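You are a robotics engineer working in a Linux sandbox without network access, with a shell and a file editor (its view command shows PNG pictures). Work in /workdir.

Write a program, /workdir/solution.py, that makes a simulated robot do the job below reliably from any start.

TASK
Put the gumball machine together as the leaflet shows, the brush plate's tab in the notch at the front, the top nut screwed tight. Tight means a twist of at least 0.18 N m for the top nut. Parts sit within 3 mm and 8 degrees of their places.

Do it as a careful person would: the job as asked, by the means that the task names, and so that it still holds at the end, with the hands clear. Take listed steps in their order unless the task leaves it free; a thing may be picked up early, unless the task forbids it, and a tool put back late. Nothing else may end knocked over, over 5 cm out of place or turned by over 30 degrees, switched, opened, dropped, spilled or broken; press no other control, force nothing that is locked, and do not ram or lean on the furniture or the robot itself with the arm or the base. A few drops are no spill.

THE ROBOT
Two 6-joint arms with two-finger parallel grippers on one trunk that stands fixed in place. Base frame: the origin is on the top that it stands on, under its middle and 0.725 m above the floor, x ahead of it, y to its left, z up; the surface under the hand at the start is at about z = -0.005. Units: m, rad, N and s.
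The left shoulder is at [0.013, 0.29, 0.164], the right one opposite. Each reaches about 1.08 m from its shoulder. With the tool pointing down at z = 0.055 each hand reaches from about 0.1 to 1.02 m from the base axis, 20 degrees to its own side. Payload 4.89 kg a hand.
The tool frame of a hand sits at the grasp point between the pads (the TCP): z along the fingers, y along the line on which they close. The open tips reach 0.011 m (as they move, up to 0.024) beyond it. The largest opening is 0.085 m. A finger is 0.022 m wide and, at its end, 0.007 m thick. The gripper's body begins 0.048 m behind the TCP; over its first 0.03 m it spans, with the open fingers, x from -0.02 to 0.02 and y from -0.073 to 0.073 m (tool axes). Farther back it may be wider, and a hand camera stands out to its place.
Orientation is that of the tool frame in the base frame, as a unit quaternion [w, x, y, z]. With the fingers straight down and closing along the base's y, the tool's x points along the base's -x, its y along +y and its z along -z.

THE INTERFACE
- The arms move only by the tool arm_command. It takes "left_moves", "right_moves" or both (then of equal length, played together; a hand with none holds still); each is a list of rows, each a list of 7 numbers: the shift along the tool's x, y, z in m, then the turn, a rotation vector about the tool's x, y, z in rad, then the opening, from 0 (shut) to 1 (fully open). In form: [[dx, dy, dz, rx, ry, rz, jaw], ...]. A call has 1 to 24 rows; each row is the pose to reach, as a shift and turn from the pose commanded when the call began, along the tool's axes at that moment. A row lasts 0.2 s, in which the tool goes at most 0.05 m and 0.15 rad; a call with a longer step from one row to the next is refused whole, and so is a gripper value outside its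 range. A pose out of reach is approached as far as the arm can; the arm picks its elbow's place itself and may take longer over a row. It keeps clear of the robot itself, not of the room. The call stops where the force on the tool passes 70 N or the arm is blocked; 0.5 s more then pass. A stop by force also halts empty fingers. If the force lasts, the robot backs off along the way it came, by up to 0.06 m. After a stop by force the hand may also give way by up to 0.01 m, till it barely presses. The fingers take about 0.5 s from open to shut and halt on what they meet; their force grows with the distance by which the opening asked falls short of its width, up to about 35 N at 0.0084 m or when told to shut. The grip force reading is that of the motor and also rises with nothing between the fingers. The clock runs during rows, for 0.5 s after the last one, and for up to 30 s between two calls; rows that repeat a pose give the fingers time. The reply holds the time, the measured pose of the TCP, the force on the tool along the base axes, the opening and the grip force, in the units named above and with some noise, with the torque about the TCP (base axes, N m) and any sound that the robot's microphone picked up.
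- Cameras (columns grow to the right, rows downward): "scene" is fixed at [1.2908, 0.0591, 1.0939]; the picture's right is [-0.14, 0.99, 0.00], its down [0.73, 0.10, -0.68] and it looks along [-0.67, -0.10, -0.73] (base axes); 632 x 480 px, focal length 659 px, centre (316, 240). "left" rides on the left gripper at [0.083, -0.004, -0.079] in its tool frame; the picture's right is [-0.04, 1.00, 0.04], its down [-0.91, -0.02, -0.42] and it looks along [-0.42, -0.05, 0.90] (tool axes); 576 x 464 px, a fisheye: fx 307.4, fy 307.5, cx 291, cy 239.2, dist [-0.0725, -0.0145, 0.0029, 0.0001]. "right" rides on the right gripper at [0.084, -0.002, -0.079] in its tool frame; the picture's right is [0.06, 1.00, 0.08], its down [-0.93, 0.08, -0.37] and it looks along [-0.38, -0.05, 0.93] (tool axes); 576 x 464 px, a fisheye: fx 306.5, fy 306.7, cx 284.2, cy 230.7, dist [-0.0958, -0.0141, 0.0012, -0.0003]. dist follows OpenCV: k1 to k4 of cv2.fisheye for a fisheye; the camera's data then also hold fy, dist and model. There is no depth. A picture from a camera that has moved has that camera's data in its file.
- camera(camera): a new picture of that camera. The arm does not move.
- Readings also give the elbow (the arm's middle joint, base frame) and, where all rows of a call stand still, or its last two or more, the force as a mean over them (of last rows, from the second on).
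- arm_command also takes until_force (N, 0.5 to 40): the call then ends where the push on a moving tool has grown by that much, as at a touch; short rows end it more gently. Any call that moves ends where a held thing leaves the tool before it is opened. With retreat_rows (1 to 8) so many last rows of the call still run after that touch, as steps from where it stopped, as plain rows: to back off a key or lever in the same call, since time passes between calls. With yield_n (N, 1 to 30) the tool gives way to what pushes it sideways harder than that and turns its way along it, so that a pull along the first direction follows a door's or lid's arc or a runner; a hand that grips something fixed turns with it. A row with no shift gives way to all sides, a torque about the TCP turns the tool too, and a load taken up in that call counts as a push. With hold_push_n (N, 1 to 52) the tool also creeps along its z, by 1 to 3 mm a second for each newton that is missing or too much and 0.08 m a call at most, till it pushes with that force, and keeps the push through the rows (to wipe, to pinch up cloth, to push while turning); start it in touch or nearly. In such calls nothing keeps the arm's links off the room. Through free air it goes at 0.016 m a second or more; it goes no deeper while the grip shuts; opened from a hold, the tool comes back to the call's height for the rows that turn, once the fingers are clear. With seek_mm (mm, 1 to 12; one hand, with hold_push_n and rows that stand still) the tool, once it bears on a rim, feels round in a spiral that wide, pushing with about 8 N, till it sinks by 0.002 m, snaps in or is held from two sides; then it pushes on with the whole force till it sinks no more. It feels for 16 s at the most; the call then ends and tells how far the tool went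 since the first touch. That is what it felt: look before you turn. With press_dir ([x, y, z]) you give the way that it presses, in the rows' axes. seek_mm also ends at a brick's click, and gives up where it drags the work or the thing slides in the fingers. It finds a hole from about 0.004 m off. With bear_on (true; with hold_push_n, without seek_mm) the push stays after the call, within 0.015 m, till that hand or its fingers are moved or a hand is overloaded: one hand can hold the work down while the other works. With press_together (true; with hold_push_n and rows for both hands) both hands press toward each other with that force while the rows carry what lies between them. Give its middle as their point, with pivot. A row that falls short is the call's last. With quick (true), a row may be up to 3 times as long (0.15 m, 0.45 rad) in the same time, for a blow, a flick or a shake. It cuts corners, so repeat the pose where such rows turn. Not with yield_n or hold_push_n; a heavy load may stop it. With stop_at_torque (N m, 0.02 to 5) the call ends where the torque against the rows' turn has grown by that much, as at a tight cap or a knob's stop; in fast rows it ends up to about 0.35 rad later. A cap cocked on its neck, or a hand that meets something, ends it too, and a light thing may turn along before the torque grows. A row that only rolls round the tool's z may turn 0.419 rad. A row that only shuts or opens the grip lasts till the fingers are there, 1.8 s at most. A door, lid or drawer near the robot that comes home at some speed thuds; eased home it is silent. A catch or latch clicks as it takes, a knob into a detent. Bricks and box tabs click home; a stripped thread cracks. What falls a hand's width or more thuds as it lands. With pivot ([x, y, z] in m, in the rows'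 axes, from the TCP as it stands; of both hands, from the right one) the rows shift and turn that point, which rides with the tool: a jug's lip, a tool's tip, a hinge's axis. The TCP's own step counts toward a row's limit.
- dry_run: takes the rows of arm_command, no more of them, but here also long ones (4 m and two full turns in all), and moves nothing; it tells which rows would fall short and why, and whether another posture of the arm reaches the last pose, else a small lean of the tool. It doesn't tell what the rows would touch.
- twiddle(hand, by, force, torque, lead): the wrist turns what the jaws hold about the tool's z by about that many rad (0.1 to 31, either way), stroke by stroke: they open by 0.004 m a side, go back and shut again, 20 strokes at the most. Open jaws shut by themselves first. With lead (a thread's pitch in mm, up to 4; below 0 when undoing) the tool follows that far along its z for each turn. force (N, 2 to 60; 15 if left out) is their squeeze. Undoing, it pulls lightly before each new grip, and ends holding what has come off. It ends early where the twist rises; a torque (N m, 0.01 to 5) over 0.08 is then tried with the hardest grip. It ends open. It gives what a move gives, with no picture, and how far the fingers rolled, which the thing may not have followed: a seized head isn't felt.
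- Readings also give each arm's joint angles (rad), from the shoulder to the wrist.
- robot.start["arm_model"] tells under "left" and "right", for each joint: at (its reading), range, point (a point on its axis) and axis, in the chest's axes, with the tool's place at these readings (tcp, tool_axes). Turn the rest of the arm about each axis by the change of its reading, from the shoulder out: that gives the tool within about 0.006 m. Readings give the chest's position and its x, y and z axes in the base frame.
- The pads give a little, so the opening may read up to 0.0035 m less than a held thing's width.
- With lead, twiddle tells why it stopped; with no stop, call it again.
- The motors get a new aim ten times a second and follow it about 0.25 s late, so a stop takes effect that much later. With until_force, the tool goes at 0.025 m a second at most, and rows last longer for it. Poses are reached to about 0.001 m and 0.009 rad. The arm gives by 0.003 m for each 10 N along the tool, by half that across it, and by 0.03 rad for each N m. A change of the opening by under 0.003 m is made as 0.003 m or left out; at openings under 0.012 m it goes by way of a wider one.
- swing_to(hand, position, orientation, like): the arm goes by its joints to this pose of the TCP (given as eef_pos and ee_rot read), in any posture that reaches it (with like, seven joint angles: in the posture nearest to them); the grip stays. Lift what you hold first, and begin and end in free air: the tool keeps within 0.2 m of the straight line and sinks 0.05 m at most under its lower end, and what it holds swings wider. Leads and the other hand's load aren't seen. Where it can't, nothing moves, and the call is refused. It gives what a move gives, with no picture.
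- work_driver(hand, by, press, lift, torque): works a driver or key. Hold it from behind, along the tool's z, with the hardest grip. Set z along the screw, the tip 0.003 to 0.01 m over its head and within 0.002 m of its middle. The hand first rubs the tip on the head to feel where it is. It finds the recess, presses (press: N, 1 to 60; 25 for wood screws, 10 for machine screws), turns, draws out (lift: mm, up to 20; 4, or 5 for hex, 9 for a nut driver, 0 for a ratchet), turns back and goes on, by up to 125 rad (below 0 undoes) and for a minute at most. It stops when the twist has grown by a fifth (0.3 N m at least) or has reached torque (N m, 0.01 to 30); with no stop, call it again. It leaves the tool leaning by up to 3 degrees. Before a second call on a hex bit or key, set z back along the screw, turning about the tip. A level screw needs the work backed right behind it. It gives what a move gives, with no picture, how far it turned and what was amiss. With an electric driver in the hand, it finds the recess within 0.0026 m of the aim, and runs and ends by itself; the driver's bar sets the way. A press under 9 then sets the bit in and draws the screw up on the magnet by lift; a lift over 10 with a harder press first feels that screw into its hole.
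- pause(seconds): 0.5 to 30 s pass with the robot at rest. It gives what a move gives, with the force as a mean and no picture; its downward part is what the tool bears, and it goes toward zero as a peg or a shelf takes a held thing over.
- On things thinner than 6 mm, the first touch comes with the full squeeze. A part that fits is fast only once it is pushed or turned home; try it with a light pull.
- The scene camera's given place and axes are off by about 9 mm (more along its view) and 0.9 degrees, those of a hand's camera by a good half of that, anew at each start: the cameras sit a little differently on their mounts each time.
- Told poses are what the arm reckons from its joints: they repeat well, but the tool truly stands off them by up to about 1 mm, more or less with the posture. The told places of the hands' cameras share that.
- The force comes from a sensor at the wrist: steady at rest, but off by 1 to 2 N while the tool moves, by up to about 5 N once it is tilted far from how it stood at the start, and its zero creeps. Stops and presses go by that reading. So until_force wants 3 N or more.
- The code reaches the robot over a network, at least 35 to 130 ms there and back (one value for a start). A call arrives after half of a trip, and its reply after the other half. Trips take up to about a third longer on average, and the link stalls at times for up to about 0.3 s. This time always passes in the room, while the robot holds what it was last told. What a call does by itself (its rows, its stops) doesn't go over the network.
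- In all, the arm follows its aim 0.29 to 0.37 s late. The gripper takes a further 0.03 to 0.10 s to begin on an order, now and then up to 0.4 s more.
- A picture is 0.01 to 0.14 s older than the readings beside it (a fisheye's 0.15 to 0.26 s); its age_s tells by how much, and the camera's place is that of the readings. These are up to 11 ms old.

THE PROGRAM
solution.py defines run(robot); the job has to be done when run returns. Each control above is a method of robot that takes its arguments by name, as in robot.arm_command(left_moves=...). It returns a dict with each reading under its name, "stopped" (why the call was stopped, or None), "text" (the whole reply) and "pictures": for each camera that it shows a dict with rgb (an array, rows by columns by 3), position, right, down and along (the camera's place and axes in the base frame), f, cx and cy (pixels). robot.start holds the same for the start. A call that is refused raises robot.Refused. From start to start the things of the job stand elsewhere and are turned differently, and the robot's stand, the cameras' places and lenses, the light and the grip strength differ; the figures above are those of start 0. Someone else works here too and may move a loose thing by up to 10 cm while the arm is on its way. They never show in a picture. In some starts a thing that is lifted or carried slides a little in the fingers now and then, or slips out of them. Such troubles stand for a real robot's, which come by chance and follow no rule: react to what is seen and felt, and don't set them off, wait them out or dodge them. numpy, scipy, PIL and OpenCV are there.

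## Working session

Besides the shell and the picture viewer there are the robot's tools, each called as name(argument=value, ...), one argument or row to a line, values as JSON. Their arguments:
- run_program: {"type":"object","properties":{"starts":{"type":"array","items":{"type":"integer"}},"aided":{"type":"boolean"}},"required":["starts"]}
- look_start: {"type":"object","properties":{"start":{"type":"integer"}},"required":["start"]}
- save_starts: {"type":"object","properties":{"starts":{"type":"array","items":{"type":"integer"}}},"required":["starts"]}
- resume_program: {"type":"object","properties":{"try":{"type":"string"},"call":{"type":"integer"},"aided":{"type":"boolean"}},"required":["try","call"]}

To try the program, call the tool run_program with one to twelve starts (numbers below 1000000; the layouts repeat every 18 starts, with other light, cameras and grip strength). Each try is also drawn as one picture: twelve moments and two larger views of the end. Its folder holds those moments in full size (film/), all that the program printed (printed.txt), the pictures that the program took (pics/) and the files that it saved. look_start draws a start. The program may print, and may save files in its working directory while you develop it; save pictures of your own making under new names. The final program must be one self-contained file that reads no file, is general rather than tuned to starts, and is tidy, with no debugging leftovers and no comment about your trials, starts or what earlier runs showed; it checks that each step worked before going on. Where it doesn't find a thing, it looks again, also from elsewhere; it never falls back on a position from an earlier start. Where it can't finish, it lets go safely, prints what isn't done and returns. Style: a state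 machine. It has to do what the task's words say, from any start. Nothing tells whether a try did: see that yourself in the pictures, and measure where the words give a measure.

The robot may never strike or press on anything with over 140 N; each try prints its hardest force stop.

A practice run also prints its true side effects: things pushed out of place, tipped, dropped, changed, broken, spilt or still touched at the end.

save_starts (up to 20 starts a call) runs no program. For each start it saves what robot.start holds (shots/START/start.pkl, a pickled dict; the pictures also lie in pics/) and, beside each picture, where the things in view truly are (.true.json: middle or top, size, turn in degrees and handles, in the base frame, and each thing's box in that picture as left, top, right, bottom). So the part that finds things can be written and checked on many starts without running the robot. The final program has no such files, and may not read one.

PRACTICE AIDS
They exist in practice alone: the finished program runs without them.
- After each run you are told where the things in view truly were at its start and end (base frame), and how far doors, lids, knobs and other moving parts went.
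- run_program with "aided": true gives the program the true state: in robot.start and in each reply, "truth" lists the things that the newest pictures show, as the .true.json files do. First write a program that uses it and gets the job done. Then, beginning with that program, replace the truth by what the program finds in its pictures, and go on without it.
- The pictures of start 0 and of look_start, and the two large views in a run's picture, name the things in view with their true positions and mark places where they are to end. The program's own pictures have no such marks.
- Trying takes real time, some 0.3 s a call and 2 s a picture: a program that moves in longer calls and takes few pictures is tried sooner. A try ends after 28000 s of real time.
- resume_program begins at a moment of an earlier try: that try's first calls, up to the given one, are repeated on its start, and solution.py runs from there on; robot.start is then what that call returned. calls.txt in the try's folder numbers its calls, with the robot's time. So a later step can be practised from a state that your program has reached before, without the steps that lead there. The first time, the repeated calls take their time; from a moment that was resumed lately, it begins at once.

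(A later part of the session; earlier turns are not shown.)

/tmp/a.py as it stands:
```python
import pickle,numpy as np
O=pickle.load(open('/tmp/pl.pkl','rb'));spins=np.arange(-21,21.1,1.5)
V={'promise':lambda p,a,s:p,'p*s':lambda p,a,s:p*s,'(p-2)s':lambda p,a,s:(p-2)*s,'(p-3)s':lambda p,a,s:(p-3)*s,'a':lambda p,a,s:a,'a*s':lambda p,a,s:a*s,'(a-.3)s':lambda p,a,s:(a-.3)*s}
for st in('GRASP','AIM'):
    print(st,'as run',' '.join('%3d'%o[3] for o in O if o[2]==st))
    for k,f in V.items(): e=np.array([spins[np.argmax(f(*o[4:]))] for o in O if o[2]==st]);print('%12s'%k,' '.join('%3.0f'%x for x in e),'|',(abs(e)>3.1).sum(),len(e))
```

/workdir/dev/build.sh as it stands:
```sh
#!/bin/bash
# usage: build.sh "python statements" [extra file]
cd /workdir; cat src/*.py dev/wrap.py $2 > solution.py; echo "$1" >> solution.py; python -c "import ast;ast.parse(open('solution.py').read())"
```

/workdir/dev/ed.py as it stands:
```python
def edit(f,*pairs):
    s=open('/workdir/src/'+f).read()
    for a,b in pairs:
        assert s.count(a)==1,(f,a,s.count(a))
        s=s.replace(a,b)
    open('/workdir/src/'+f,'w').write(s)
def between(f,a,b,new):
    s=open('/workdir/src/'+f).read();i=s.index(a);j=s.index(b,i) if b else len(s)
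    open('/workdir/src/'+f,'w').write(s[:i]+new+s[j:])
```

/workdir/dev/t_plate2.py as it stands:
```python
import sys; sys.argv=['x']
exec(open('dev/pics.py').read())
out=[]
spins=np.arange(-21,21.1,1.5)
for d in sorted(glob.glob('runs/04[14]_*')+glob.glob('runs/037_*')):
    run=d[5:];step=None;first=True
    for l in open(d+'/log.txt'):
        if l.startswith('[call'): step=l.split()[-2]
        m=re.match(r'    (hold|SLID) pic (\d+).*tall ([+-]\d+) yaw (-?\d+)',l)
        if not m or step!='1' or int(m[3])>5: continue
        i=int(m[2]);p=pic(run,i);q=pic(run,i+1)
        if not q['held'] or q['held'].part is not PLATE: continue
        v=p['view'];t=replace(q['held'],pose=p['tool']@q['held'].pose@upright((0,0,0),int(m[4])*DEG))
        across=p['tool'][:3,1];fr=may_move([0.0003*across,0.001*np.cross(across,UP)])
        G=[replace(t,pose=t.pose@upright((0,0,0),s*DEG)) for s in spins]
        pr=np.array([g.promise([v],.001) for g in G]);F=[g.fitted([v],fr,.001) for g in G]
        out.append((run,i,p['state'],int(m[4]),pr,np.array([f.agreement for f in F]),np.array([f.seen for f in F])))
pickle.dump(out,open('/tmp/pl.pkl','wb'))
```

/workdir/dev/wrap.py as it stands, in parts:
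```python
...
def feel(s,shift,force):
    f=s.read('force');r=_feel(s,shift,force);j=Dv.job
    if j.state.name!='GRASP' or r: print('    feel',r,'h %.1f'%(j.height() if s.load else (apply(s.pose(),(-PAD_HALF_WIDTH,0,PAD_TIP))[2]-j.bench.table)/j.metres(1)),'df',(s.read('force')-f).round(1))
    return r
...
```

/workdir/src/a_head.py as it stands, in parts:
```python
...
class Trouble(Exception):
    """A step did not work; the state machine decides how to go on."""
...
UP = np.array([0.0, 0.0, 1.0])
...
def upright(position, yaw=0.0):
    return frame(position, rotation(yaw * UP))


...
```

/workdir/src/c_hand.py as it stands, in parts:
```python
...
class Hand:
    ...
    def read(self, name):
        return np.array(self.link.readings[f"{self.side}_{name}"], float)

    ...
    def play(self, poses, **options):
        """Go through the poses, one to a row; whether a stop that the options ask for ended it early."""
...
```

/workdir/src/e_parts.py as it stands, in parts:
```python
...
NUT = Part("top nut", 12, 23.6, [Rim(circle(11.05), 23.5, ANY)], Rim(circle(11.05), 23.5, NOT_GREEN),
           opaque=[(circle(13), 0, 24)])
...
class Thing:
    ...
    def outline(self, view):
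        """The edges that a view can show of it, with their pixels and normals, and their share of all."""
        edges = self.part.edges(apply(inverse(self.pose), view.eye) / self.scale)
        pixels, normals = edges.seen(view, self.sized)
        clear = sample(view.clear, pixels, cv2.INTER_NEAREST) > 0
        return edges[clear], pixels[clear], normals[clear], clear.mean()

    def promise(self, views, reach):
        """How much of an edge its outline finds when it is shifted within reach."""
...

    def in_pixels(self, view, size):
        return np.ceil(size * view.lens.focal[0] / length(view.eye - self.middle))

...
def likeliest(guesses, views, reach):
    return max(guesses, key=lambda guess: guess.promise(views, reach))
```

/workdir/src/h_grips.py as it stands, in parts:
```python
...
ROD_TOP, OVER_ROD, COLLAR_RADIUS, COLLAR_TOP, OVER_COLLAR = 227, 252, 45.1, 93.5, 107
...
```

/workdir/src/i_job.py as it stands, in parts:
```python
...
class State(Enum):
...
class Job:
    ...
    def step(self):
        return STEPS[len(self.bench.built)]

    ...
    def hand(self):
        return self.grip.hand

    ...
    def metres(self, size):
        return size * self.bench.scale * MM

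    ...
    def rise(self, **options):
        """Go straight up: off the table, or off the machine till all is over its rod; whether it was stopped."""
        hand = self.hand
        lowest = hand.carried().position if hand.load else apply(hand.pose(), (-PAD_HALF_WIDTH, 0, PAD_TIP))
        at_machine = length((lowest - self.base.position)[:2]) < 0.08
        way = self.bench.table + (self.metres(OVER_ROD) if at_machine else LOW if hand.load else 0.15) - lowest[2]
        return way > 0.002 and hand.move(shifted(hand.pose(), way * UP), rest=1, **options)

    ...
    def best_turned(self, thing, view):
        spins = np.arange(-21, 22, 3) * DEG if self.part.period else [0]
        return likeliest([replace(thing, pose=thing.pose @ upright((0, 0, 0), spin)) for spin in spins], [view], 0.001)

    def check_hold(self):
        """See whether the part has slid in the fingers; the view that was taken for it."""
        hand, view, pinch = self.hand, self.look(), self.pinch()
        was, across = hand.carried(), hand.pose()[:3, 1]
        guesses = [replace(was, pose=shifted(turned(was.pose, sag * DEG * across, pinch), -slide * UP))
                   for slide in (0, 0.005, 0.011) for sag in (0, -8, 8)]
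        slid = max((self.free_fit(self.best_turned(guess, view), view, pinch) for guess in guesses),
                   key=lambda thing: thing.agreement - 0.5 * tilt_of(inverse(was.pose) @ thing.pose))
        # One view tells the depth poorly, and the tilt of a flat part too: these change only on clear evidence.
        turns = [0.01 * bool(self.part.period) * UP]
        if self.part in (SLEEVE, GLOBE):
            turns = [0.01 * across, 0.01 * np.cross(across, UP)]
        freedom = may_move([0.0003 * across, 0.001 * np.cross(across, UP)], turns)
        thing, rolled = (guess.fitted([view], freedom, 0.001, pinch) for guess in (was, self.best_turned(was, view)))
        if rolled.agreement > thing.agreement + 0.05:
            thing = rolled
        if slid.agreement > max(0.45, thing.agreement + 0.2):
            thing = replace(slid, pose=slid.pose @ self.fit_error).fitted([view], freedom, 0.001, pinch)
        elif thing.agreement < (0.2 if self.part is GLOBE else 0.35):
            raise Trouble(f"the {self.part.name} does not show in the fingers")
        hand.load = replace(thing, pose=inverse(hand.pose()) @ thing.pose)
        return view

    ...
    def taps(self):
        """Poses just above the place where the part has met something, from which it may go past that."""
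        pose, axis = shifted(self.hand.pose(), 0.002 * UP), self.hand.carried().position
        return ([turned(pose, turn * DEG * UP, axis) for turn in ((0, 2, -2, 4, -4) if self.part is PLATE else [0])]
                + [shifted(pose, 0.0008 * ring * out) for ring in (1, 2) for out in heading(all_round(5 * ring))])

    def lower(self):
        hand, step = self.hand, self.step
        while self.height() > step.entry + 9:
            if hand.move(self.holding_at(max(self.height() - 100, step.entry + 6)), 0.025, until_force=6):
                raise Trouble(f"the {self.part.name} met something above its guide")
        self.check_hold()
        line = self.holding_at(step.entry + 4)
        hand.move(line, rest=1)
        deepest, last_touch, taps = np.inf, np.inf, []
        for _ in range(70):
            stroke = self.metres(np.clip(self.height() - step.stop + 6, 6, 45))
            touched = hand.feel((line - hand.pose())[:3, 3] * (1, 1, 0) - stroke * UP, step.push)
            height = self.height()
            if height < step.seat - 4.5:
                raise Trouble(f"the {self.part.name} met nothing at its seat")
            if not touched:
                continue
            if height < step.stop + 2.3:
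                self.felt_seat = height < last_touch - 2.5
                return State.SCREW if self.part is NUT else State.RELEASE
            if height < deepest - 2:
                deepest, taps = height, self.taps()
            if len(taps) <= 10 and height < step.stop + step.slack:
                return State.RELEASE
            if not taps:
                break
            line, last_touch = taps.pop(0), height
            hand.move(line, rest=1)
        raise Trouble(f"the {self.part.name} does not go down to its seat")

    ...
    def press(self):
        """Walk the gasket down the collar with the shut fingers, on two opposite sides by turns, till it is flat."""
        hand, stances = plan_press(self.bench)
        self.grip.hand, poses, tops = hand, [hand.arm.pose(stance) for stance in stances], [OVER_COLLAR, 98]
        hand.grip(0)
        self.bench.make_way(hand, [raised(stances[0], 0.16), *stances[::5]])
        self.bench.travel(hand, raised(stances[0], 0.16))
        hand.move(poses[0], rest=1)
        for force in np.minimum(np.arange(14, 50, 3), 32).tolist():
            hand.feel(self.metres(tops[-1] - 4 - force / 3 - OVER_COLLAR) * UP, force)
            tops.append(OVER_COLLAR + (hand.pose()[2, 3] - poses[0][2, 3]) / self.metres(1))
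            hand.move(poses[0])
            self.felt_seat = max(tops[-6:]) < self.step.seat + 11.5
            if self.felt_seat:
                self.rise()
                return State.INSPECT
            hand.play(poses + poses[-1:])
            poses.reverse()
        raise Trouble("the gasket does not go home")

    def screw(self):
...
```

```bash
cd /workdir; sed -i "s/+glob.glob('runs\/037_\*')//" dev/t_plate2.py; python dev/t_plate2.py && python /tmp/a.py
```

```text
GRASP as run   0  -1   0   0   0   1  -1   0   0  -1   0   0   1   0   0  -2   0  14   0   0   2   0  -1   0   0   0   0  -1  -1  -1   0   0
     promise   0   2   0   0  -2  -2   0   0   0   2  -2   0  16   0   8   3   0 -15   0   0  -3   0   2   0   0   0   0   0   0   2   0   0 | 3 32
         p*s   0   2   0   0  20  -2   0   0   0   2  -2   0  -2   0 -21   0   0  12   0   0  -2   0   2   0   0   0   0   0   0   2   0   0 | 3 32
      (p-2)s   0   2   0   0  -2  -2   0   0   0   2  -2   0  -2   0   0   2   0   0   0   0  -2   0   2   0   0   0   0   0   0   2   0   0 | 0 32
      (p-3)s   0   2   0   0  -2  -2   0   0   0   2  -2   0  -2   0   8   3   0   0   0   0  -2   0   2   0   0   0   0   0   0   2   0   0 | 1 32
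           a   0   0   0   0  -3  -2   0   0   0   0  -2   0  -2   0   0   0   0 -18   0   0   2   0   2   0   0   0   0   2   0   0   0   0 | 1 32
         a*s   0   0   0   0  21  -2   0   0   2   0  -2   0  -2   0   0   0   0   2   0   0   2   0   2   0   0   0   0   2   0  -2   0   0 | 1 32
     (a-.3)s   0   0   0   0  -3  -2   0   0   2   0  -2   0  -2   0   0   0   0   2   0   0   2   0   2   0   0   0   0   2   0   0   0   0 | 0 32
AIM as run   0   0   6   6  -9  -9   1   1   0   0   0   0   0  -1   0   1   0   0   0  -1  -2   0  -1   0   0  14  14  -1   0   0   0   0   0   1   0   0   0   1   0   0   0  -1   0   0   0   0   0
     promise   2   0   0   0   4  -3  -2  -2   0   0   0   0   0   2  -2  -2   0   0   0   0   2   4   8   0   0  -4  -6   2   0   0   0   0   0  -2   0   0   0  -3   0   0   0   0   0   0   0  -2   0 | 5 47
         p*s   2   0   0   0  21  21  -2  -2  20  20   0   0   0   0  -2  -2   0   0   0   0   3 -18 -20   0   0   3   4   2   0   0   0   0   0  -2   0   0   0  -3  -2   0   0   0   0   0   2  -2   0 | 7 47
      (p-2)s   2   0   0   0   2   9  -2  -2   0   0   0   0   0   2  -2  -2   0   0   0   0   2   4   4   0   0   3   0   2   0   0   0   0   0  -2   0   0   0  -3   0   0   0   0   0   0   2  -2   0 | 3 47
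      (p-3)s   2   0   0   0   2   9  -2  -2   0   0   0   0   0   2  -2  -2   0   0   0   0   2   4   4   0   0   0   0   2   0   0   0   0   0  -2   0   0   0  -3   0   0   0   0   0   0   2  -2   0 | 3 47
           a   2   0  -2   0   8 -12   0   0 -18   0   0   0   0   0  -2   0  -2   0   0   0   2  12   4   0   0 -16 -21   2   0   0   0   0   0  -2   2   0   0   0   0   0   0   0   2   0   2   0   0 | 7 47
         a*s   2   0   2   0  -3 -12   0   0  -4   0   0   0   0   0  -2  -2  -2   0   0   0   2 -21 -21   0   0  21   0   2   0   0   0   0   0  -2   2   0   0   0   0   0   0   0   0   0   2   0   0 | 5 47
     (a-.3)s   2   0  -2   0  -3 -12   0   0 -18   0   0   0   0   0  -2   0  -2   0   0   0   2 -15   4   0   0   0   0   2   0   0   0   0   0  -2   2   0   0   0   0   0   0   0   0   0   2   0   0 | 4 47
```

```bash
cd /workdir; python - <<'E'
exec(open('dev/ed.py').read())
edit('e_parts.py',('''    def in_pixels(self, view, size):''','''    def evidence(self, view):
        """Its promise beyond chance, weighed by how much of it is in sight: hidden edges prove nothing."""
        return (self.promise([view], 0.001) - 2) * self.outline(view)[3]

    def in_pixels(self, view, size):'''))
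edit('i_job.py',
('''        return likeliest([replace(thing, pose=thing.pose @ upright((0, 0, 0), spin)) for spin in spins], [view], 0.001)
''','''        guesses = [replace(thing, pose=thing.pose @ upright((0, 0, 0), spin)) for spin in spins]
        return guesses[np.argmax([guess.evidence(view) for guess in guesses] - 0.3 * np.abs(spins))]
'''),
('if rolled.agreement > thing.agreement + 0.05:','if rolled.evidence(view) > thing.evidence(view) + 0.06:'),
('for ring in (1, 2) for out','for ring in (1, 2, 3) for out'),
('for _ in range(70):','for _ in range(90):'),
('''            if height < step.stop + 2.3:
                self.felt_seat = height < last_touch - 2.5
                return State.SCREW if self.part is NUT else State.RELEASE
            if height < deepest - 2:
                deepest, taps = height, self.taps()
            if len(taps) <= 10 and''','''            went_on = height < deepest - 2
            if height < step.stop + (5 if self.part is NUT and went_on and taps else 2.3):
                self.felt_seat = height < last_touch - 2.5
                return State.SCREW if self.part is NUT else State.RELEASE
            if went_on:
                deepest, taps = height, self.taps()
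            if len(taps) <= 25 and'''),
('''            hand.feel(self.metres(tops[-1] - 4 - force / 3 - OVER_COLLAR) * UP, force)
''','''            hand.feel(self.metres(tops[-1] - force / 1.7 - OVER_COLLAR) * UP, force)
'''),
('max(tops[-6:]) < self.step.seat + 11.5','max(tops[-6:]) + np.ptp(tops[-6:]) / 2 < self.step.seat + 13'),
('''            if self.felt_seat:
                self.rise()
                return State.INSPECT
            hand.play(poses + poses[-1:])
            poses.reverse()
        raise Trouble("the gasket does not go home")
''','''            if self.felt_seat:
                break
            hand.play(poses + poses[-1:])
            poses.reverse()
        self.rise()
        return State.INSPECT
'''))
E
sed -n 1,110p src/b_plan.py
```

```text
# ---------------------------------------------------------------------------------------------
# Arm kinematics and path planning
#
# A "stance" is (swing, reach, height, turn, lean): the azimuth of the arm's plane, the place of
# the wrist in that plane, the azimuth (from that plane) toward which the hand's back leans, and
# that lean. With a positive lean the hand's camera comes to stand over the finger tips.
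# ---------------------------------------------------------------------------------------------

UPPER_ARM, FOREARM, WRIST_SIDE, WRIST_OUT, WRIST_TO_TCP = 0.425, 0.392, 0.134, 0.1, 0.242
SWING, REACH, HEIGHT, TURN, LEAN = range(5)
STANCE_METRES = np.array([0.6, 1.0, 1.0, 0.22, 0.26])
MAX_OPENING = 0.085
PAD_HALF_WIDTH, PAD_TIP = 0.011, 0.0235

# Balls that cover an arm: share of the upper arm, of the forearm, offset sideways and along
# the second wrist axis, radius.
ARM_BALLS = np.array(
    [(0, 0, side, 0, 0.063) for side in (0.0, 0.06, 0.1, 0.13, 0.158)]
    + [(along, 0, 0.138, 0, 0.043 + 0.05 * (along - 0.5) ** 2) for along in np.linspace(0.1, 0.9, 16)]
    + [(1, 0, side, 0, 0.068) for side in (0.155, 0.11, 0.06, 0.02)]
    + [(1, along, 0.007, 0, 0.046) for along in np.linspace(0.14, 0.88, 8)]
    + [(1, 1, side, 0, 0.05) for side in (-0.015, 0.03, 0.08)]
    + [(1, 1, WRIST_SIDE, out, 0.05) for out in (-0.02, 0.015, 0.055)])
SHOULDER_BALLS, UPPER_BALLS, FOREARM_BALLS = 5, 21, 30

# Balls (x, y, z, radius) that cover the mast between the arms.
MAST_BALLS = np.array(
    [(0, 0, 0.03, 0.06), (0.04, 0, 0.08, 0.04), (-0.05, 0, 0.09, 0.04), (-0.09, 0, 0.09, 0.04)]
    + [(-0.01 - 0.165 * up, 0, 0.09 + 0.69 * up, 0.035) for up in np.linspace(0, 1, 20)]
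    + [(-0.13, y, 0.85, 0.07) for y in (-0.05, 0.05)])


def tool_axes(yaw, lean):
    """Tool axes (columns) of a hand whose back leans toward the azimuth yaw."""
    yaw, lean = np.broadcast_arrays(yaw, lean)
    back, cos, sin = heading(yaw), np.cos(lean)[..., None], np.sin(lean)[..., None]
    return np.stack([sin * UP - cos * back, heading(yaw + np.pi / 2), -sin * back - cos * UP], -1)


def raised(stances, rise):
    return stances + rise * np.eye(5)[HEIGHT]


def pad_tip(opening):
    """How far the finger tips reach beyond the TCP; they swing on links of 57 mm."""
    return PAD_TIP - 0.057 + np.sqrt(0.057 ** 2 - (opening / 2 - 0.0052) ** 2)


def finger_solids(opening):
    """Corners (tool frame) of convex bodies that cover what a hand's camera sees of the hand."""
    half, tip = opening / 2, pad_tip(opening) + 0.0005
    pad = 0.0115, [(half, tip), (half + 0.008, tip), (half + 0.014, tip - 0.005),
                   (half + 0.014, tip - 0.04), (half, tip - 0.04)]
    inner_link = 0.02, [(half + 0.003, tip - 0.038), (half + 0.016, tip - 0.038), (0.025, -0.065), (0.003, -0.06)]
    outer_link = 0.012, [(half + 0.01, tip - 0.041), (half + 0.032, tip - 0.044), (0.064 + half / 4, -0.066),
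                         (0.02, -0.08)]
    palm = 0.016, [(0, -0.047), (0.03, -0.047), (0.06, -0.08), (0, -0.08)]
    return [np.array([(x, side * y, z) for x in (-depth, depth) for y, z in corners])
            for depth, corners in (pad, inner_link, outer_link, palm) for side in (1, -1)]


def hand_balls(opening, camera):
    """Balls (x, y, z, radius) in the tool frame that cover a hand; the pads come last."""
    half = opening / 2
    balls = [(0, 0, z, 0.05) for z in (-0.262, -0.23, -0.195, -0.16)]
    balls += [(0, 0, -0.122, 0.045), (0, 0, -0.072, 0.03), (-0.044, 0, -0.098, 0.028),
              (camera[0], camera[1], camera[2] - 0.022, 0.026)]
    for y, z, radius in ((0.05, -0.08, 0.026), (0.05, -0.055, 0.026), (half + 0.018, -0.03, 0.023),
                         (half + 0.006, -0.008, 0.015), (half + 0.005, 0.011, 0.016)):
        balls += [(0, y, z, radius), (0, -y, z, radius)]
    return np.array(balls)


class Kinematics:
    """One arm; the left one is the mirror image of the right one."""

    def __init__(self, side, start):
        model = start["arm_model"][side]
        self.mirror = 1 if side == "right" else -1
        self.shoulder = np.add(model["point"][0], start["chest position"])
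        self.limits = np.delete(model["range"], 2, 0) + [0.07, -0.07]

    def stance(self, tcp, yaw, lean, backward=False):
        """Stances that put the TCP at these places; all arguments broadcast."""
        wrist = tcp - WRIST_TO_TCP * tool_axes(yaw, lean)[..., 2]
        out = (wrist - self.shoulder)[..., :2]
        reach = np.sqrt(np.maximum(length(out) ** 2 - WRIST_SIDE ** 2, 0)) * (-1 if backward else 1)
        swing = wrap(azimuth(out) - self.mirror * np.arctan2(WRIST_SIDE, reach))
        return np.stack(np.broadcast_arrays(swing, reach, wrist[..., 2], wrap(yaw - swing), lean), -1)

    def stance_of(self, pose, backward=False):
        lean = np.arctan2(pose[2, 0], -pose[2, 2])
        return self.stance(pose[:3, 3], azimuth(pose[:3, 1]) - np.pi / 2, lean, backward)

    def tool(self, stances):
        """TCP and tool axes."""
        swing, reach, height, turn, lean = np.moveaxis(stances, -1, 0)
        axes = tool_axes(swing + turn, lean)
        wrist = (self.shoulder * [1, 1, 0] + reach[..., None] * heading(swing) + height[..., None] * UP
                 + self.mirror * WRIST_SIDE * heading(swing + np.pi / 2))
        return wrist + WRIST_TO_TCP * axes[..., 2], axes

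    def pose(self, stance):
        return frame(*self.tool(stance))

    def joints(self, stances):
        """Joint angles of stances (N x 5), and their ease: how far within the arm's range they lie."""
        swing, reach, height, turn, lean = stances.T
        axes = tool_axes(self.mirror * turn, lean)
```

```bash
cd /workdir; dev/build.sh ""; awk 'length>120{print FILENAME": "FNR}' src/*.py; cp -r src bak/src_045
```

```text
(no output)
```

run_program(
  starts=[162,163,164,165,166,167,180,181,182,183,184,185],
  aided=true,
)

```text
start 162: the program ran to its end; ended at 859 s after 366 calls; force stops 0; side effects: none; picture: runs/045_start162/film.png
truly, at the start (base frame, m): candy wheel middle [0.52, -0.192, 0.009], turned 179.0 degrees; brush plate middle [0.373, 0.004, 0.003], turned 74.0 degrees; rod sleeve middle [0.24, -0.238, 0.036], turned -81.0 degrees; gasket middle [0.639, -0.306, -0.001], turned -49.0 degrees; globe middle [0.166, 0.175, 0.053], turned -151.0 degrees; gumball machine lid middle [0.489, -0.347, 0.011], turned -23.0 degrees; top nut middle [0.21, -0.124, 0.007], turned 105.0 degrees; leaflet middle [0.356, -0.508, 0.123], turned 146.0 degrees; gumball machine base middle [0.324, -0.137, 0.111], turned -175.0 degrees
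truly, at the end (base frame, m): candy wheel middle [0.326, -0.143, 0.081], turned -176.0 degrees; brush plate middle [0.324, -0.127, 0.087], turned -174.0 degrees; rod sleeve middle [0.326, -0.143, 0.136], turned -71.0 degrees; gasket middle [0.326, -0.144, 0.071], turned -19.0 degrees; globe middle [0.326, -0.143, 0.133], turned 163.0 degrees; gumball machine lid middle [0.325, -0.143, 0.201], turned 7.0 degrees; top nut middle [0.325, -0.143, 0.228], turned -173.0 degrees

start 163: the program ran to its end; ended at 903 s after 404 calls; force stops 0; side effects: none; picture: runs/045_start163/film.png
truly, at the start (base frame, m): candy wheel middle [0.226, -0.279, 0.009], turned 146.0 degrees; brush plate middle [0.273, -0.051, 0.004], turned 157.0 degrees; rod sleeve middle [0.496, -0.221, 0.037], turned 144.0 degrees; gasket middle [0.762, -0.349, -0.001], turned 98.0 degrees; globe middle [0.175, 0.133, 0.056], turned 65.0 degrees; gumball machine lid middle [0.462, -0.427, 0.011], turned 150.0 degrees; top nut middle [0.147, -0.052, 0.007], turned 162.0 degrees; gumball machine base middle [0.345, -0.166, 0.116], turned 121.0 degrees; leaflet middle [0.338, -0.6, 0.118], turned 130.0 degrees
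truly, at the end (base frame, m): candy wheel middle [0.34, -0.169, 0.085], turned 0.0 degrees; brush plate middle [0.353, -0.16, 0.091], turned 120.0 degrees; rod sleeve middle [0.339, -0.169, 0.143], turned 159.0 degrees; gasket middle [0.34, -0.169, 0.074], turned 116.0 degrees; globe middle [0.34, -0.168, 0.139], turned 20.0 degrees; gumball machine lid middle [0.34, -0.169, 0.21], turned 153.0 degrees; top nut middle [0.339, -0.169, 0.239], turned -105.0 degrees; gumball machine base middle [0.345, -0.166, 0.116], turned 121.0 degrees

start 164: the program ran to its end; ended at 1139 s after 519 calls; force stops 0; side effects: none; picture: runs/045_start164/film.png
truly, at the start (base frame, m): candy wheel middle [0.556, -0.26, 0.014], turned 133.0 degrees; brush plate middle [0.311, -0.02, 0.008], turned -138.0 degrees; rod sleeve middle [0.516, -0.037, 0.043], turned -104.0 degrees; gasket middle [0.782, -0.4, 0.003], turned 8.0 degrees; globe middle [0.165, 0.069, 0.062], turned -151.0 degrees; gumball machine lid middle [0.503, -0.401, 0.016], turned 33.0 degrees; top nut middle [0.267, -0.283, 0.012], turned -42.0 degrees; leaflet middle [0.361, -0.572, 0.131], turned 146.0 degrees; gumball machine base middle [0.381, -0.187, 0.124], turned 163.0 degrees
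truly, at the end (base frame, m): candy wheel middle [0.38, -0.193, 0.092], turned 163.0 degrees; brush plate middle [0.386, -0.177, 0.098], turned 161.0 degrees; rod sleeve middle [0.38, -0.193, 0.152], turned -118.0 degrees; gasket middle [0.381, -0.193, 0.081], turned 22.0 degrees; globe middle [0.381, -0.194, 0.148], turned 162.0 degrees; gumball machine lid middle [0.381, -0.193, 0.221], turned 75.0 degrees; top nut middle [0.38, -0.193, 0.251], turned 78.0 degrees; gumball machine base middle [0.382, -0.187, 0.124], turned 162.0 degrees; scrap tray middle [-0.028, 0.179, 0.011], turned 139.0 degrees; thumb nut middle [-0.214, 0.14, 0.013], turned 55.0 degrees; thumb nut middle [-0.166, 0.089, 0.013], turned 58.0 degrees; thumb nut middle [-0.123, 0.045, 0.013], turned 24.0 degrees

start 165: the program ran to its end; ended at 944 s after 408 calls; force stops 0; side effects: none; picture: runs/045_start165/film.png
truly, at the start (base frame, m): candy wheel middle [0.448, -0.024, 0.009], turned 105.0 degrees; brush plate middle [0.268, -0.093, 0.004], turned 116.0 degrees; rod sleeve middle [0.361, -0.319, 0.036], turned 82.0 degrees; gasket middle [0.667, -0.366, -0.001], turned -10.0 degrees; globe middle [0.151, 0.087, 0.054], turned 31.0 degrees; gumball machine lid middle [0.563, -0.269, 0.011], turned 130.0 degrees; top nut middle [0.141, -0.203, 0.007], turned -49.0 degrees; leaflet middle [0.329, -0.608, 0.121], turned 141.0 degrees; gumball machine base middle [0.366, -0.188, 0.112], turned 162.0 degrees
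truly, at the end (base frame, m): candy wheel middle [0.367, -0.193, 0.082], turned 42.0 degrees; brush plate middle [0.373, -0.177, 0.088], turned 162.0 degrees; rod sleeve middle [0.367, -0.193, 0.138], turned 112.0 degrees; gasket middle [0.368, -0.193, 0.072], turned 14.0 degrees; globe middle [0.368, -0.193, 0.135], turned -24.0 degrees; gumball machine lid middle [0.367, -0.194, 0.203], turned 135.0 degrees; top nut middle [0.367, -0.194, 0.232], turned -106.0 degrees

start 166: the program ran to its end; ended at 1060 s after 440 calls; force stops 0; side effects: none; picture: runs/045_start166/film.png
truly, at the start (base frame, m): candy wheel middle [0.716, -0.394, 0.008], turned -66.0 degrees; brush plate middle [0.785, -0.167, 0.003], turned -48.0 degrees; rod sleeve middle [0.495, -0.259, 0.036], turned -133.0 degrees; gasket middle [0.699, -0.649, -0.002], turned 154.0 degrees; globe middle [0.542, 0.045, 0.054], turned -3.0 degrees; gumball machine lid middle [0.555, -0.48, 0.01], turned -31.0 degrees; top nut middle [0.689, -0.059, 0.006], turned 88.0 degrees; gumball machine base middle [0.63, -0.251, 0.113], turned 41.0 degrees; thumb nut middle [0.503, 0.286, 0.007], turned -40.0 degrees; scrap tray middle [0.707, 0.275, 0.007], turned 116.0 degrees; thumb nut middle [0.529, 0.345, 0.007], turned -26.0 degrees
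truly, at the end (base frame, m): candy wheel middle [0.625, -0.247, 0.083], turned 43.0 degrees; brush plate middle [0.635, -0.259, 0.089], turned 42.0 degrees; rod sleeve middle [0.625, -0.247, 0.14], turned 127.0 degrees; gasket middle [0.627, -0.247, 0.072], turned -175.0 degrees; globe middle [0.626, -0.248, 0.136], turned -30.0 degrees; gumball machine lid middle [0.627, -0.247, 0.206], turned 30.0 degrees; top nut middle [0.626, -0.247, 0.235], turned -20.0 degrees; leaflet middle [0.271, -0.487, 0.124], turned 79.0 degrees; thumb nut middle [0.503, 0.286, 0.007], turned -40.0 degrees

start 167: the program ran to its end; ended at 833 s after 347 calls; force stops 0; side effects: none; picture: runs/045_start167/film.png
truly, at the start (base frame, m): candy wheel middle [0.668, -0.478, 0.012], turned 141.0 degrees; brush plate middle [0.293, -0.071, 0.007], turned 40.0 degrees; rod sleeve middle [0.536, 0.017, 0.038], turned 91.0 degrees; gasket middle [0.685, -0.123, 0.002], turned -39.0 degrees; globe middle [0.151, 0.11, 0.056], turned 91.0 degrees; gumball machine lid middle [0.537, -0.339, 0.014], turned 11.0 degrees; top nut middle [0.251, -0.171, 0.01], turned 138.0 degrees; leaflet middle [0.376, -0.553, 0.137], turned 146.0 degrees; gumball machine base middle [0.393, -0.158, 0.111], turned 164.0 degrees
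truly, at the end (base frame, m): candy wheel middle [0.392, -0.163, 0.082], turned 164.0 degrees; brush plate middle [0.396, -0.148, 0.088], turned 163.0 degrees; rod sleeve middle [0.392, -0.164, 0.136], turned 76.0 degrees; gasket middle [0.393, -0.163, 0.072], turned -38.0 degrees; globe middle [0.393, -0.164, 0.133], turned 47.0 degrees; gumball machine lid middle [0.392, -0.164, 0.198], turned 36.0 degrees; top nut middle [0.392, -0.163, 0.225], turned 16.0 degrees; gumball machine base middle [0.393, -0.158, 0.111], turned 164.0 degrees; leaflet middle [-0.395, 0.054, 0.137], turned 140.0 degrees; thumb nut middle [-0.213, 0.161, 0.012], turned 86.0 degrees; thumb nut middle [-0.16, 0.113, 0.012], turned 31.0 degrees; clamp plate middle [-0.297, 0.218, 0.006], turned 140.0 degrees

start 180: the program ran to its end; ended at 1154 s after 479 calls; force stops 0; side effects: none; picture: runs/045_start180/film.png
truly, at the start (base frame, m): candy wheel middle [0.52, -0.192, 0.009], turned 179.0 degrees; brush plate middle [0.373, 0.004, 0.003], turned 74.0 degrees; rod sleeve middle [0.24, -0.238, 0.036], turned -81.0 degrees; gasket middle [0.639, -0.306, -0.001], turned -49.0 degrees; globe middle [0.166, 0.175, 0.053], turned -151.0 degrees; gumball machine lid middle [0.489, -0.347, 0.011], turned -23.0 degrees; top nut middle [0.21, -0.124, 0.007], turned 105.0 degrees; leaflet middle [0.356, -0.508, 0.123], turned 146.0 degrees; gumball machine base middle [0.324, -0.137, 0.111], turned -175.0 degrees
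truly, at the end (base frame, m): candy wheel middle [0.326, -0.143, 0.081], turned -175.0 degrees; brush plate middle [0.324, -0.127, 0.087], turned -174.0 degrees; rod sleeve middle [0.326, -0.143, 0.136], turned -66.0 degrees; gasket middle [0.326, -0.144, 0.071], turned -20.0 degrees; globe middle [0.327, -0.144, 0.133], turned 163.0 degrees; gumball machine lid middle [0.326, -0.144, 0.201], turned -2.0 degrees; top nut middle [0.326, -0.144, 0.228], turned -169.0 degrees

start 181: the program ran to its end; ended at 890 s after 375 calls; force stops 0; side effects: none; picture: runs/045_start181/film.png
truly, at the start (base frame, m): candy wheel middle [0.226, -0.279, 0.009], turned 146.0 degrees; brush plate middle [0.273, -0.051, 0.004], turned 157.0 degrees; rod sleeve middle [0.496, -0.221, 0.037], turned 144.0 degrees; gasket middle [0.762, -0.349, -0.001], turned 98.0 degrees; globe middle [0.175, 0.133, 0.056], turned 65.0 degrees; gumball machine lid middle [0.462, -0.427, 0.011], turned 150.0 degrees; top nut middle [0.147, -0.052, 0.007], turned 162.0 degrees; leaflet middle [0.337, -0.601, 0.118], turned 130.0 degrees; gumball machine base middle [0.345, -0.166, 0.116], turned 121.0 degrees
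truly, at the end (base frame, m): candy wheel middle [0.34, -0.169, 0.085], turned -6.0 degrees; brush plate middle [0.354, -0.161, 0.091], turned 122.0 degrees; rod sleeve middle [0.34, -0.17, 0.143], turned 147.0 degrees; gasket middle [0.34, -0.169, 0.074], turned 113.0 degrees; globe middle [0.34, -0.169, 0.139], turned 20.0 degrees; gumball machine lid middle [0.34, -0.169, 0.21], turned -169.0 degrees; top nut middle [0.339, -0.169, 0.239], turned -64.0 degrees

start 182: the program ran to its end; ended at 977 s after 389 calls; force stops 0; side effects: none; picture: runs/045_start182/film.png
truly, at the start (base frame, m): candy wheel middle [0.556, -0.26, 0.014], turned 133.0 degrees; brush plate middle [0.311, -0.02, 0.008], turned -138.0 degrees; rod sleeve middle [0.516, -0.037, 0.043], turned -104.0 degrees; gasket middle [0.782, -0.4, 0.003], turned 8.0 degrees; globe middle [0.165, 0.069, 0.062], turned -151.0 degrees; gumball machine lid middle [0.503, -0.401, 0.016], turned 33.0 degrees; top nut middle [0.267, -0.283, 0.012], turned -42.0 degrees; leaflet middle [0.361, -0.572, 0.131], turned 146.0 degrees; gumball machine base middle [0.381, -0.187, 0.124], turned 163.0 degrees
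truly, at the end (base frame, m): candy wheel middle [0.379, -0.194, 0.092], turned 163.0 degrees; brush plate middle [0.383, -0.177, 0.098], turned 162.0 degrees; rod sleeve middle [0.38, -0.193, 0.152], turned -119.0 degrees; gasket middle [0.38, -0.193, 0.081], turned 23.0 degrees; globe middle [0.378, -0.193, 0.148], turned 164.0 degrees; gumball machine lid middle [0.379, -0.193, 0.221], turned 64.0 degrees; top nut middle [0.38, -0.193, 0.251], turned 71.0 degrees; gumball machine base middle [0.382, -0.187, 0.124], turned 163.0 degrees

start 183: the program ran to its end; ended at 842 s after 337 calls; force stops 0; side effects: none; picture: runs/045_start183/film.png
truly, at the start (base frame, m): candy wheel middle [0.448, -0.024, 0.009], turned 105.0 degrees; brush plate middle [0.268, -0.093, 0.004], turned 116.0 degrees; rod sleeve middle [0.361, -0.319, 0.036], turned 82.0 degrees; gasket middle [0.667, -0.366, -0.001], turned -10.0 degrees; globe middle [0.151, 0.087, 0.054], turned 31.0 degrees; gumball machine lid middle [0.563, -0.269, 0.011], turned 130.0 degrees; top nut middle [0.141, -0.203, 0.007], turned -49.0 degrees; leaflet middle [0.329, -0.608, 0.121], turned 141.0 degrees; gumball machine base middle [0.366, -0.188, 0.112], turned 162.0 degrees
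truly, at the end (base frame, m): candy wheel middle [0.365, -0.194, 0.082], turned 43.0 degrees; brush plate middle [0.371, -0.179, 0.088], turned 161.0 degrees; rod sleeve middle [0.365, -0.194, 0.138], turned 112.0 degrees; gasket middle [0.365, -0.194, 0.072], turned 15.0 degrees; globe middle [0.364, -0.194, 0.135], turned -22.0 degrees; gumball machine lid middle [0.365, -0.194, 0.203], turned 135.0 degrees; top nut middle [0.365, -0.194, 0.232], turned -111.0 degrees

start 184: the program ran to its end; ended at 926 s after 420 calls; force stops 0; side effects: none; picture: runs/045_start184/film.png
truly, at the start (base frame, m): candy wheel middle [0.716, -0.394, 0.008], turned -66.0 degrees; brush plate middle [0.785, -0.167, 0.003], turned -48.0 degrees; rod sleeve middle [0.495, -0.259, 0.036], turned -133.0 degrees; gasket middle [0.699, -0.649, -0.002], turned 154.0 degrees; globe middle [0.542, 0.045, 0.054], turned -3.0 degrees; gumball machine lid middle [0.555, -0.48, 0.01], turned -31.0 degrees; top nut middle [0.689, -0.059, 0.006], turned 88.0 degrees; gumball machine base middle [0.63, -0.251, 0.113], turned 41.0 degrees; thumb nut middle [0.503, 0.286, 0.007], turned -40.0 degrees; scrap tray middle [0.707, 0.275, 0.007], turned 116.0 degrees; thumb nut middle [0.529, 0.345, 0.007], turned -26.0 degrees
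truly, at the end (base frame, m): candy wheel middle [0.625, -0.246, 0.083], turned 43.0 degrees; brush plate middle [0.636, -0.258, 0.089], turned 43.0 degrees; rod sleeve middle [0.626, -0.246, 0.14], turned -171.0 degrees; gasket middle [0.627, -0.246, 0.072], turned -174.0 degrees; globe middle [0.626, -0.245, 0.136], turned -29.0 degrees; gumball machine lid middle [0.626, -0.246, 0.206], turned 30.0 degrees; top nut middle [0.626, -0.246, 0.235], turned -25.0 degrees; leaflet middle [0.271, -0.487, 0.124], turned 79.0 degrees

start 185: the program ran to its end; ended at 1357 s after 646 calls; force stops 0; side effects: none; picture: runs/045_start185/film.png
truly, at the start (base frame, m): candy wheel middle [0.668, -0.478, 0.012], turned 141.0 degrees; brush plate middle [0.293, -0.071, 0.007], turned 40.0 degrees; rod sleeve middle [0.536, 0.017, 0.038], turned 91.0 degrees; gasket middle [0.685, -0.123, 0.002], turned -39.0 degrees; globe middle [0.151, 0.11, 0.056], turned 91.0 degrees; gumball machine lid middle [0.537, -0.339, 0.014], turned 11.0 degrees; top nut middle [0.251, -0.171, 0.01], turned 138.0 degrees; leaflet middle [0.376, -0.553, 0.137], turned 146.0 degrees; gumball machine base middle [0.393, -0.158, 0.111], turned 164.0 degrees
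truly, at the end (base frame, m): candy wheel middle [0.391, -0.164, 0.082], turned 162.0 degrees; brush plate middle [0.395, -0.149, 0.088], turned 162.0 degrees; rod sleeve middle [0.392, -0.164, 0.136], turned 75.0 degrees; gasket middle [0.392, -0.163, 0.072], turned 172.0 degrees; globe middle [0.39, -0.164, 0.133], turned -4.0 degrees; gumball machine lid middle [0.391, -0.164, 0.198], turned 14.0 degrees; top nut middle [0.391, -0.163, 0.225], turned 16.0 degrees; gumball machine base middle [0.393, -0.158, 0.111], turned 164.0 degrees
```

```bash
cd /workdir; cat > dev/short.sh <<'E'
#!/bin/bash
for d in /workdir/runs/$1*; do echo "== ${d##*/} $(grep -c SLID $d/log.txt) slid, $(grep -c 'feel True' $d/log.txt) touches"; grep -n -E '^[A-Z_]+:|^the [^g]|^the g[al]|^not |heard|Traceback|Error' $d/log.txt | cut -c1-110 | head -${2:-25}; done
E
chmod +x dev/short.sh; dev/short.sh 045; grep -h "sits .* top nut" runs/04[45]*/log.txt | cut -c1-100
```

```text
== 045_start162 0 slid, 18 touches
== 045_start163 3 slid, 19 touches
12:    ! 46 heard: thud
14:CARRY: the candy wheel slipped out of the fingers
156:GRASP: the lid slipped out of the fingers
== 045_start164 6 slid, 51 touches
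13:CARRY: the candy wheel slipped out of the fingers
55:    ! 111 heard: thud
57:CARRY: the brush plate slipped out of the fingers
72:GRASP: the brush plate slipped out of the fingers
220:GRASP: the top nut has slid in the fingers
== 045_start165 5 slid, 50 touches
== 045_start166 2 slid, 18 touches
63:CARRY: the rod sleeve slipped out of the fingers
== 045_start167 0 slid, 19 touches
== 045_start180 8 slid, 49 touches
51:LOWER: the candy wheel does not go down to its seat
182:CARRY: the lid slipped out of the fingers
== 045_start181 1 slid, 32 touches
== 045_start182 1 slid, 16 touches
129:INSPECT: the globe does not show in its place
164:the top nut is not where it was
181:the top nut is not where it was
== 045_start183 0 slid, 14 touches
== 045_start184 4 slid, 45 touches
== 045_start185 6 slid, 68 touches
13:CARRY: the candy wheel slipped out of the fingers
107:    ! 192 heard: thud
109:AIM: the gasket slipped out of the fingers
158:CARRY: the globe slipped out of the fingers
181:SEEK: not found: globe
296:LOWER: the lid does not go down to its seat
300:AIM: the lid does not show in the fingers
    sits True top nut pic 110 agree 0.73 seen 3.0 off [0.1 0.7 0.5] tilt 0.0 yaw -0.0 true-est [ 0. 
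    sits True top nut pic 134 agree 0.69 seen 3.0 off [-0.4 -0.2  0. ] tilt 0.0 yaw 0.0 true-est [-1
    sits True top nut pic 96 agree 0.40 seen 3.0 off [-2.1 -2.1  3.7] tilt 0.0 yaw -0.0 true-est [1.
    sits True top nut pic 148 agree 0.64 seen 3.0 off [-0.5 -0.4 -0.7] tilt 0.0 yaw -0.0 true-est [-
    sits True top nut pic 111 agree 0.60 seen 3.0 off [-0.2  0.8  0.6] tilt 0.0 yaw -0.0 true-est [ 
    sits True top nut pic 101 agree 0.76 seen 3.0 off [-0.4  0.9  1.3] tilt 0.0 yaw 0.0 true-est [-0
    sits True top nut pic 148 agree 0.53 seen 3.0 off [-0.1  0.4  1.4] tilt 0.0 yaw 0.0 true-est [-0
    sits True top nut pic 101 agree 0.77 seen 3.0 off [-1.1  0.4  1.3] tilt 0.0 yaw -0.0 true-est [-
    sits True top nut pic 116 agree 0.74 seen 3.0 off [-0.4 -0.1 -0.1] tilt 0.0 yaw -0.0 true-est [-
    sits True top nut pic 105 agree 0.74 seen 3.0 off [-0.6 -0.2  0.5] tilt 0.0 yaw 0.0 true-est [-2
    sits True top nut pic 108 agree 0.74 seen 3.0 off [-0.5 -0.2  0.4] tilt 0.0 yaw -0.0 true-est [-
    sits True top nut pic 101 agree 0.76 seen 3.0 off [-0.2 -0.2  1. ] tilt 0.0 yaw -0.0 true-est [-
    sits True top nut pic 113 agree 0.71 seen 3.0 off [-0.8 -0.6  0.7] tilt 0.0 yaw 0.0 true-est [-1
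    sits True top nut pic 128 agree 0.60 seen 3.0 off [-0.6  0.3  0.3] tilt 0.0 yaw -0.0 true-est [-
    sits True top nut pic 96 agree 0.69 seen 3.0 off [-0.   0.   2.3] tilt 0.0 yaw -0.0 true-est [-0
    sits True top nut pic 123 agree 0.75 seen 3.0 off [-0.2  0.2  0.5] tilt 0.0 yaw -0.0 true-est [-
    sits True top nut pic 96 agree 0.80 seen 3.0 off [ 0.   0.7 -0.5] tilt 0.0 yaw 0.0 true-est [-1.
    sits True top nut pic 114 agree 0.74 seen 3.0 off [-0.5  0.7  1.1] tilt 0.0 yaw 0.0 true-est [0.
    sits True top nut pic 96 agree 0.57 seen 3.0 off [-0.7 -0.2  0.5] tilt 0.0 yaw -0.0 true-est [-1
    sits True top nut pic 117 agree 0.74 seen 3.0 off [-0.5  0.3  0. ] tilt 0.0 yaw -0.0 true-est [ 
    sits True top nut pic 96 agree 0.71 seen 3.0 off [-0.2 -0.4  1. ] tilt 0.0 yaw -0.0 true-est [-0
    sits True top nut pic 101 agree 0.69 seen 3.0 off [ 0.2 -0.8  0. ] tilt 0.0 yaw -0.0 true-est [0
    sits True top nut pic 166 agree 0.71 seen 3.0 off [0.1 0.1 0.3] tilt 0.0 yaw -0.0 true-est [-0. 
```

```bash
cd /workdir; cat > dev/seg.sh <<'E'
#!/bin/bash
sed -n "$2p" /workdir/runs/$1/log.txt | grep -v "    route" | uniq | sed -e 's/    feel True h \([0-9.-]*\) df.*/T\1/' -e 's/    feel False h \([0-9.-]*\) df.*/F\1/' -e 's/    find .* pic \([0-9]*\) False/N\1/' -e 's/ t [0-9]* real [0-9]*//' | cut -c1-150 | awk '/^[TFN][0-9-]/{printf "%s ",$0;p=1;next}{if(p)print "";p=0;print}'; echo
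E
chmod +x dev/seg.sh; dev/seg.sh 045_start180 14,64; dev/seg.sh 045_start182 118,136; dev/seg.sh 045_start185 156,192;  dev/seg.sh 045_start185 250,318
```

```text
    hold pic 17 agree 0.90 free 0.89 slide [-0.1 -0.  -0.1] turn [-0.1 -0.   0.1] true-est [1. 0. 2.] tall +0 yaw -0
    fit base pic 19 agree 0.82 seen 1.29 shift [ 0.1 -0.3  0.5] yaw -0.1 true-est [-0.  0.  1.] tall -2 yaw 0
    hold pic 20 agree 0.90 free 0.90 slide [ 0.2 -0.2  0.2] turn [ 0.1 -0.  -0. ] true-est [1. 1. 2.] tall +0 yaw -0
[call 55] 0 LOWER
    SLID pic 21 agree 0.84 free 0.87 slide [-0.3  0.2 -0.4] turn [-2.8 -0.   1.9] true-est [0. 1. 2.] tall +1 yaw -0
T201.4 T201.1 T201.2 T201.1 T201.1 T201.2 T201.0 T201.1 T201.1 T200.7 T201.0 T201.0 T200.9 T201.0 T201.0 T200.9 T200.7 T200.8 T201.3 T201.3 T200.9 T201.0 T200.9 T200.9 T200.8 T200.7 T201.0 T200.8 T200.9 T201.3 T200.8 T200.8 
LOWER: the candy wheel does not go down to its seat
[call 121] 0 RETRY
[call 122] 0 AIM
    SLID pic 22 agree 0.77 free 0.85 slide [ 0.3 -0.3  0.5] turn [-8.3  0.   5.6] true-est [1. 1. 2.] tall +0 yaw 1
    fit base pic 24 agree 0.80 seen 1.29 shift [ 0.3 -0.3  0.4] yaw 0.2 true-est [0. 0. 1.] tall -2 yaw -0
    SLID pic 25 agree 0.58 free 0.74 slide [-1.5  0.2 -2.3] turn [-0.8 -0.   0.5] true-est [ 0.  1. -1.] tall +5 yaw -0
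[call 129] 0 LOWER
    SLID pic 26 agree 0.70 free 0.78 slide [-2.3  0.   2.1] turn [-0.4  2.4 -0.2] true-est [0. 0. 2.] tall +6 yaw 0
F186.4 F141.6 F96.4 T70.2 
[call 136] 0 RELEASE
[call 139] 0 INSPECT

    hold pic 65 agree 0.52 free 0.55 slide [ 0.7 -0.4 -0.2] turn [ 0.5 -0.3  0.4] true-est [-1. -1. -1.] tall +5
    fit base pic 67 agree 0.72 seen 1.94 shift [ 0.1 -1.1 -0.8] yaw 0.2 true-est [-1.  0. -0.] tall -0 yaw 0
    hold pic 68 agree 0.55 free 0.54 slide [ 0.  -0.   0.1] turn [-0.1 -0.1 -0.1] true-est [-1. -0. -1.] tall +2
[call 233] 4 LOWER
    SLID pic 69 agree 0.33 free 0.43 slide [-0.7 -0.1 -2. ] turn [0.7 0.1 0.7] true-est [-4. -0. -2.] tall +2
T81.2 T78.5 
[call 240] 4 RELEASE
[call 243] 4 INSPECT
    fit base pic 72 agree 0.74 seen 2.91 shift [-0.3  0.4 -1.1] yaw -0.4 true-est [-0. -0. -0.] tall -0 yaw 1
    sits False globe pic 72 agree 0.31 seen 2.8 off [ 0.8 -1.8  1.7] tilt 0.0 yaw -0.0 true-est [-2.  0. -1.] tall -1
INSPECT: the globe does not show in its place
[call 249] 4 RECOVER
[call 249] 4 SEEK
    fit base pic 74 agree 0.68 seen 2.00 shift [0.2 0.7 0. ] yaw 0.2 true-est [-1. -1. -1.] tall -0 yaw 0
N74 
    sits True globe pic 74 agree 0.64 seen 2.0 off [-1.3 -0.3 -2.3] tilt 0.0 yaw -0.0 true-est [-2. -0. -1.] tall -1
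[call 253] 4 NEXT
[call 253] 5 CHOOSE

    ! 291 stopped in row 11 (right hand): the held thing left the tool; the commanded pose is now the measured one
CARRY: the globe slipped out of the fingers
[call 291] 4 RECOVER
[call 295] 4 SEEK
    fit base pic 84 agree 0.75 seen 2.00 shift [0.9 0.  0. ] yaw -1.3 true-est [-1. -1.  0.] tall -1 yaw 1
    find globe pic 84 ('0.49', 90, array([ 0.2881, -0.1006,  0.0647]), array([-0.6918,  0.7123, -0.1189]), 'true-est [-1.  1.  0.] tall +100 yaw -35')
N86 N87 N88 N89 N90 N91 N92 N93 N94 N95 N96 N97 N98 N99 N100 N101 
SEEK: not found: globe
[call 334] 4 RECOVER
[call 334] 4 SEEK
    fit base pic 103 agree 0.83 seen 2.00 shift [-0.3  0.2  0. ] yaw 1.1 true-est [-0. -1.  0.] tall -1 yaw -0
N103 
    find globe pic 104 ('0.45', 90, array([ 0.2882, -0.1009,  0.0647]), array([-0.6568,  0.7474, -0.1006]), 'true-est [-1.  1.  0.] tall +100 yaw 20')
    find globe pic 106 ('0.50', 90, array([ 0.2872, -0.0999,  0.0647]), array([-0.9086,  0.4076, -0.0907]), 'true-est [-0. -0.  0.] tall +100 yaw -58'
[call 345] 4 CHOOSE
    grip left (58, np.float64(3.8417761868694917)) 1 yaws -24 15 room 28 [0.1811 0.0362]
[call 345] 4 APPROACH
    fit globe pic 107 agree 0.49 seen 0.89 shift [ 0.9 -2.   1.5] yaw -3.5 true-est [-1.  2.  0.] tall +100 yaw -54

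T205.9 T205.6 T205.1 T205.3 T204.5 T204.5 T204.2 T203.5 T203.4 T203.3 T203.5 T203.8 T203.9 T203.4 T202.2 T202.0 T202.0 T201.6 T202.1 T202.0 T202.0 T201.7 T201.5 T201.7 T202.0 T202.1 T202.2 T202.4 T202.4 T203.2 T201.5 T201.4 T201.3 T201.2 T201.8 T202.5 T202.6 T202.8 T202.6 T202.0 T202.0 T202.8 T203.4 T202.7 T202.2 T201.5 
LOWER: the lid does not go down to its seat
[call 539] 5 RETRY
[call 540] 5 AIM
    hold pic 136 agree 0.71 free 0.08 slide [0. 0. 0.] turn [0. 0. 0.] true-est [-1. -0.  6.] tall +97
AIM: the lid does not show in the fingers
[call 541] 5 RECOVER
[call 541] 5 SET_DOWN
    hold pic 137 agree 0.71 free 0.09 slide [0. 0. 0.] turn [0. 0. 0.] true-est [-1.  0.  6.] tall +98
T26.5 
[call 549] 5 SEEK
    fit base pic 139 agree 0.75 seen 1.89 shift [-0.4 -0.3  0. ] yaw 1.2 true-est [-0. -0.  0.] tall -1 yaw -1
N139 
    find lid pic 140 ('0.99', 0.0, array([ 0.5134, -0.3371,  0.014 ]), array([0., 0., 1.]), 'true-est [1. 0. 0.] tall -1')
    find lid pic 142 ('1.00', 0.0, array([ 0.5138, -0.337 ,  0.014 ]), array([0., 0., 1.]), 'true-est [0. 0. 0.] tall -1')
[call 560] 5 CHOOSE
    grip left (50, 4) 0 yaws 38 38 room 62 
[call 560] 5 APPROACH
    fit lid pic 143 agree 1.00 seen 1.00 shift [ 1.2 -0.7  0. ] yaw 0.0 true-est [-1.  1.  0.] tall -1
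    fit lid pic 144 agree 1.00 seen 1.00 shift [-0.3  0.1  0. ] yaw 0.0 true-est [-1.  1.  0.] tall -1
[call 567] 5 GRASP
    fit lid pic 145 agree 0.91 seen 0.66 shift [ 0.1 -0.2  0. ] yaw 0.0 true-est [-1.  1.  0.] tall -1
```

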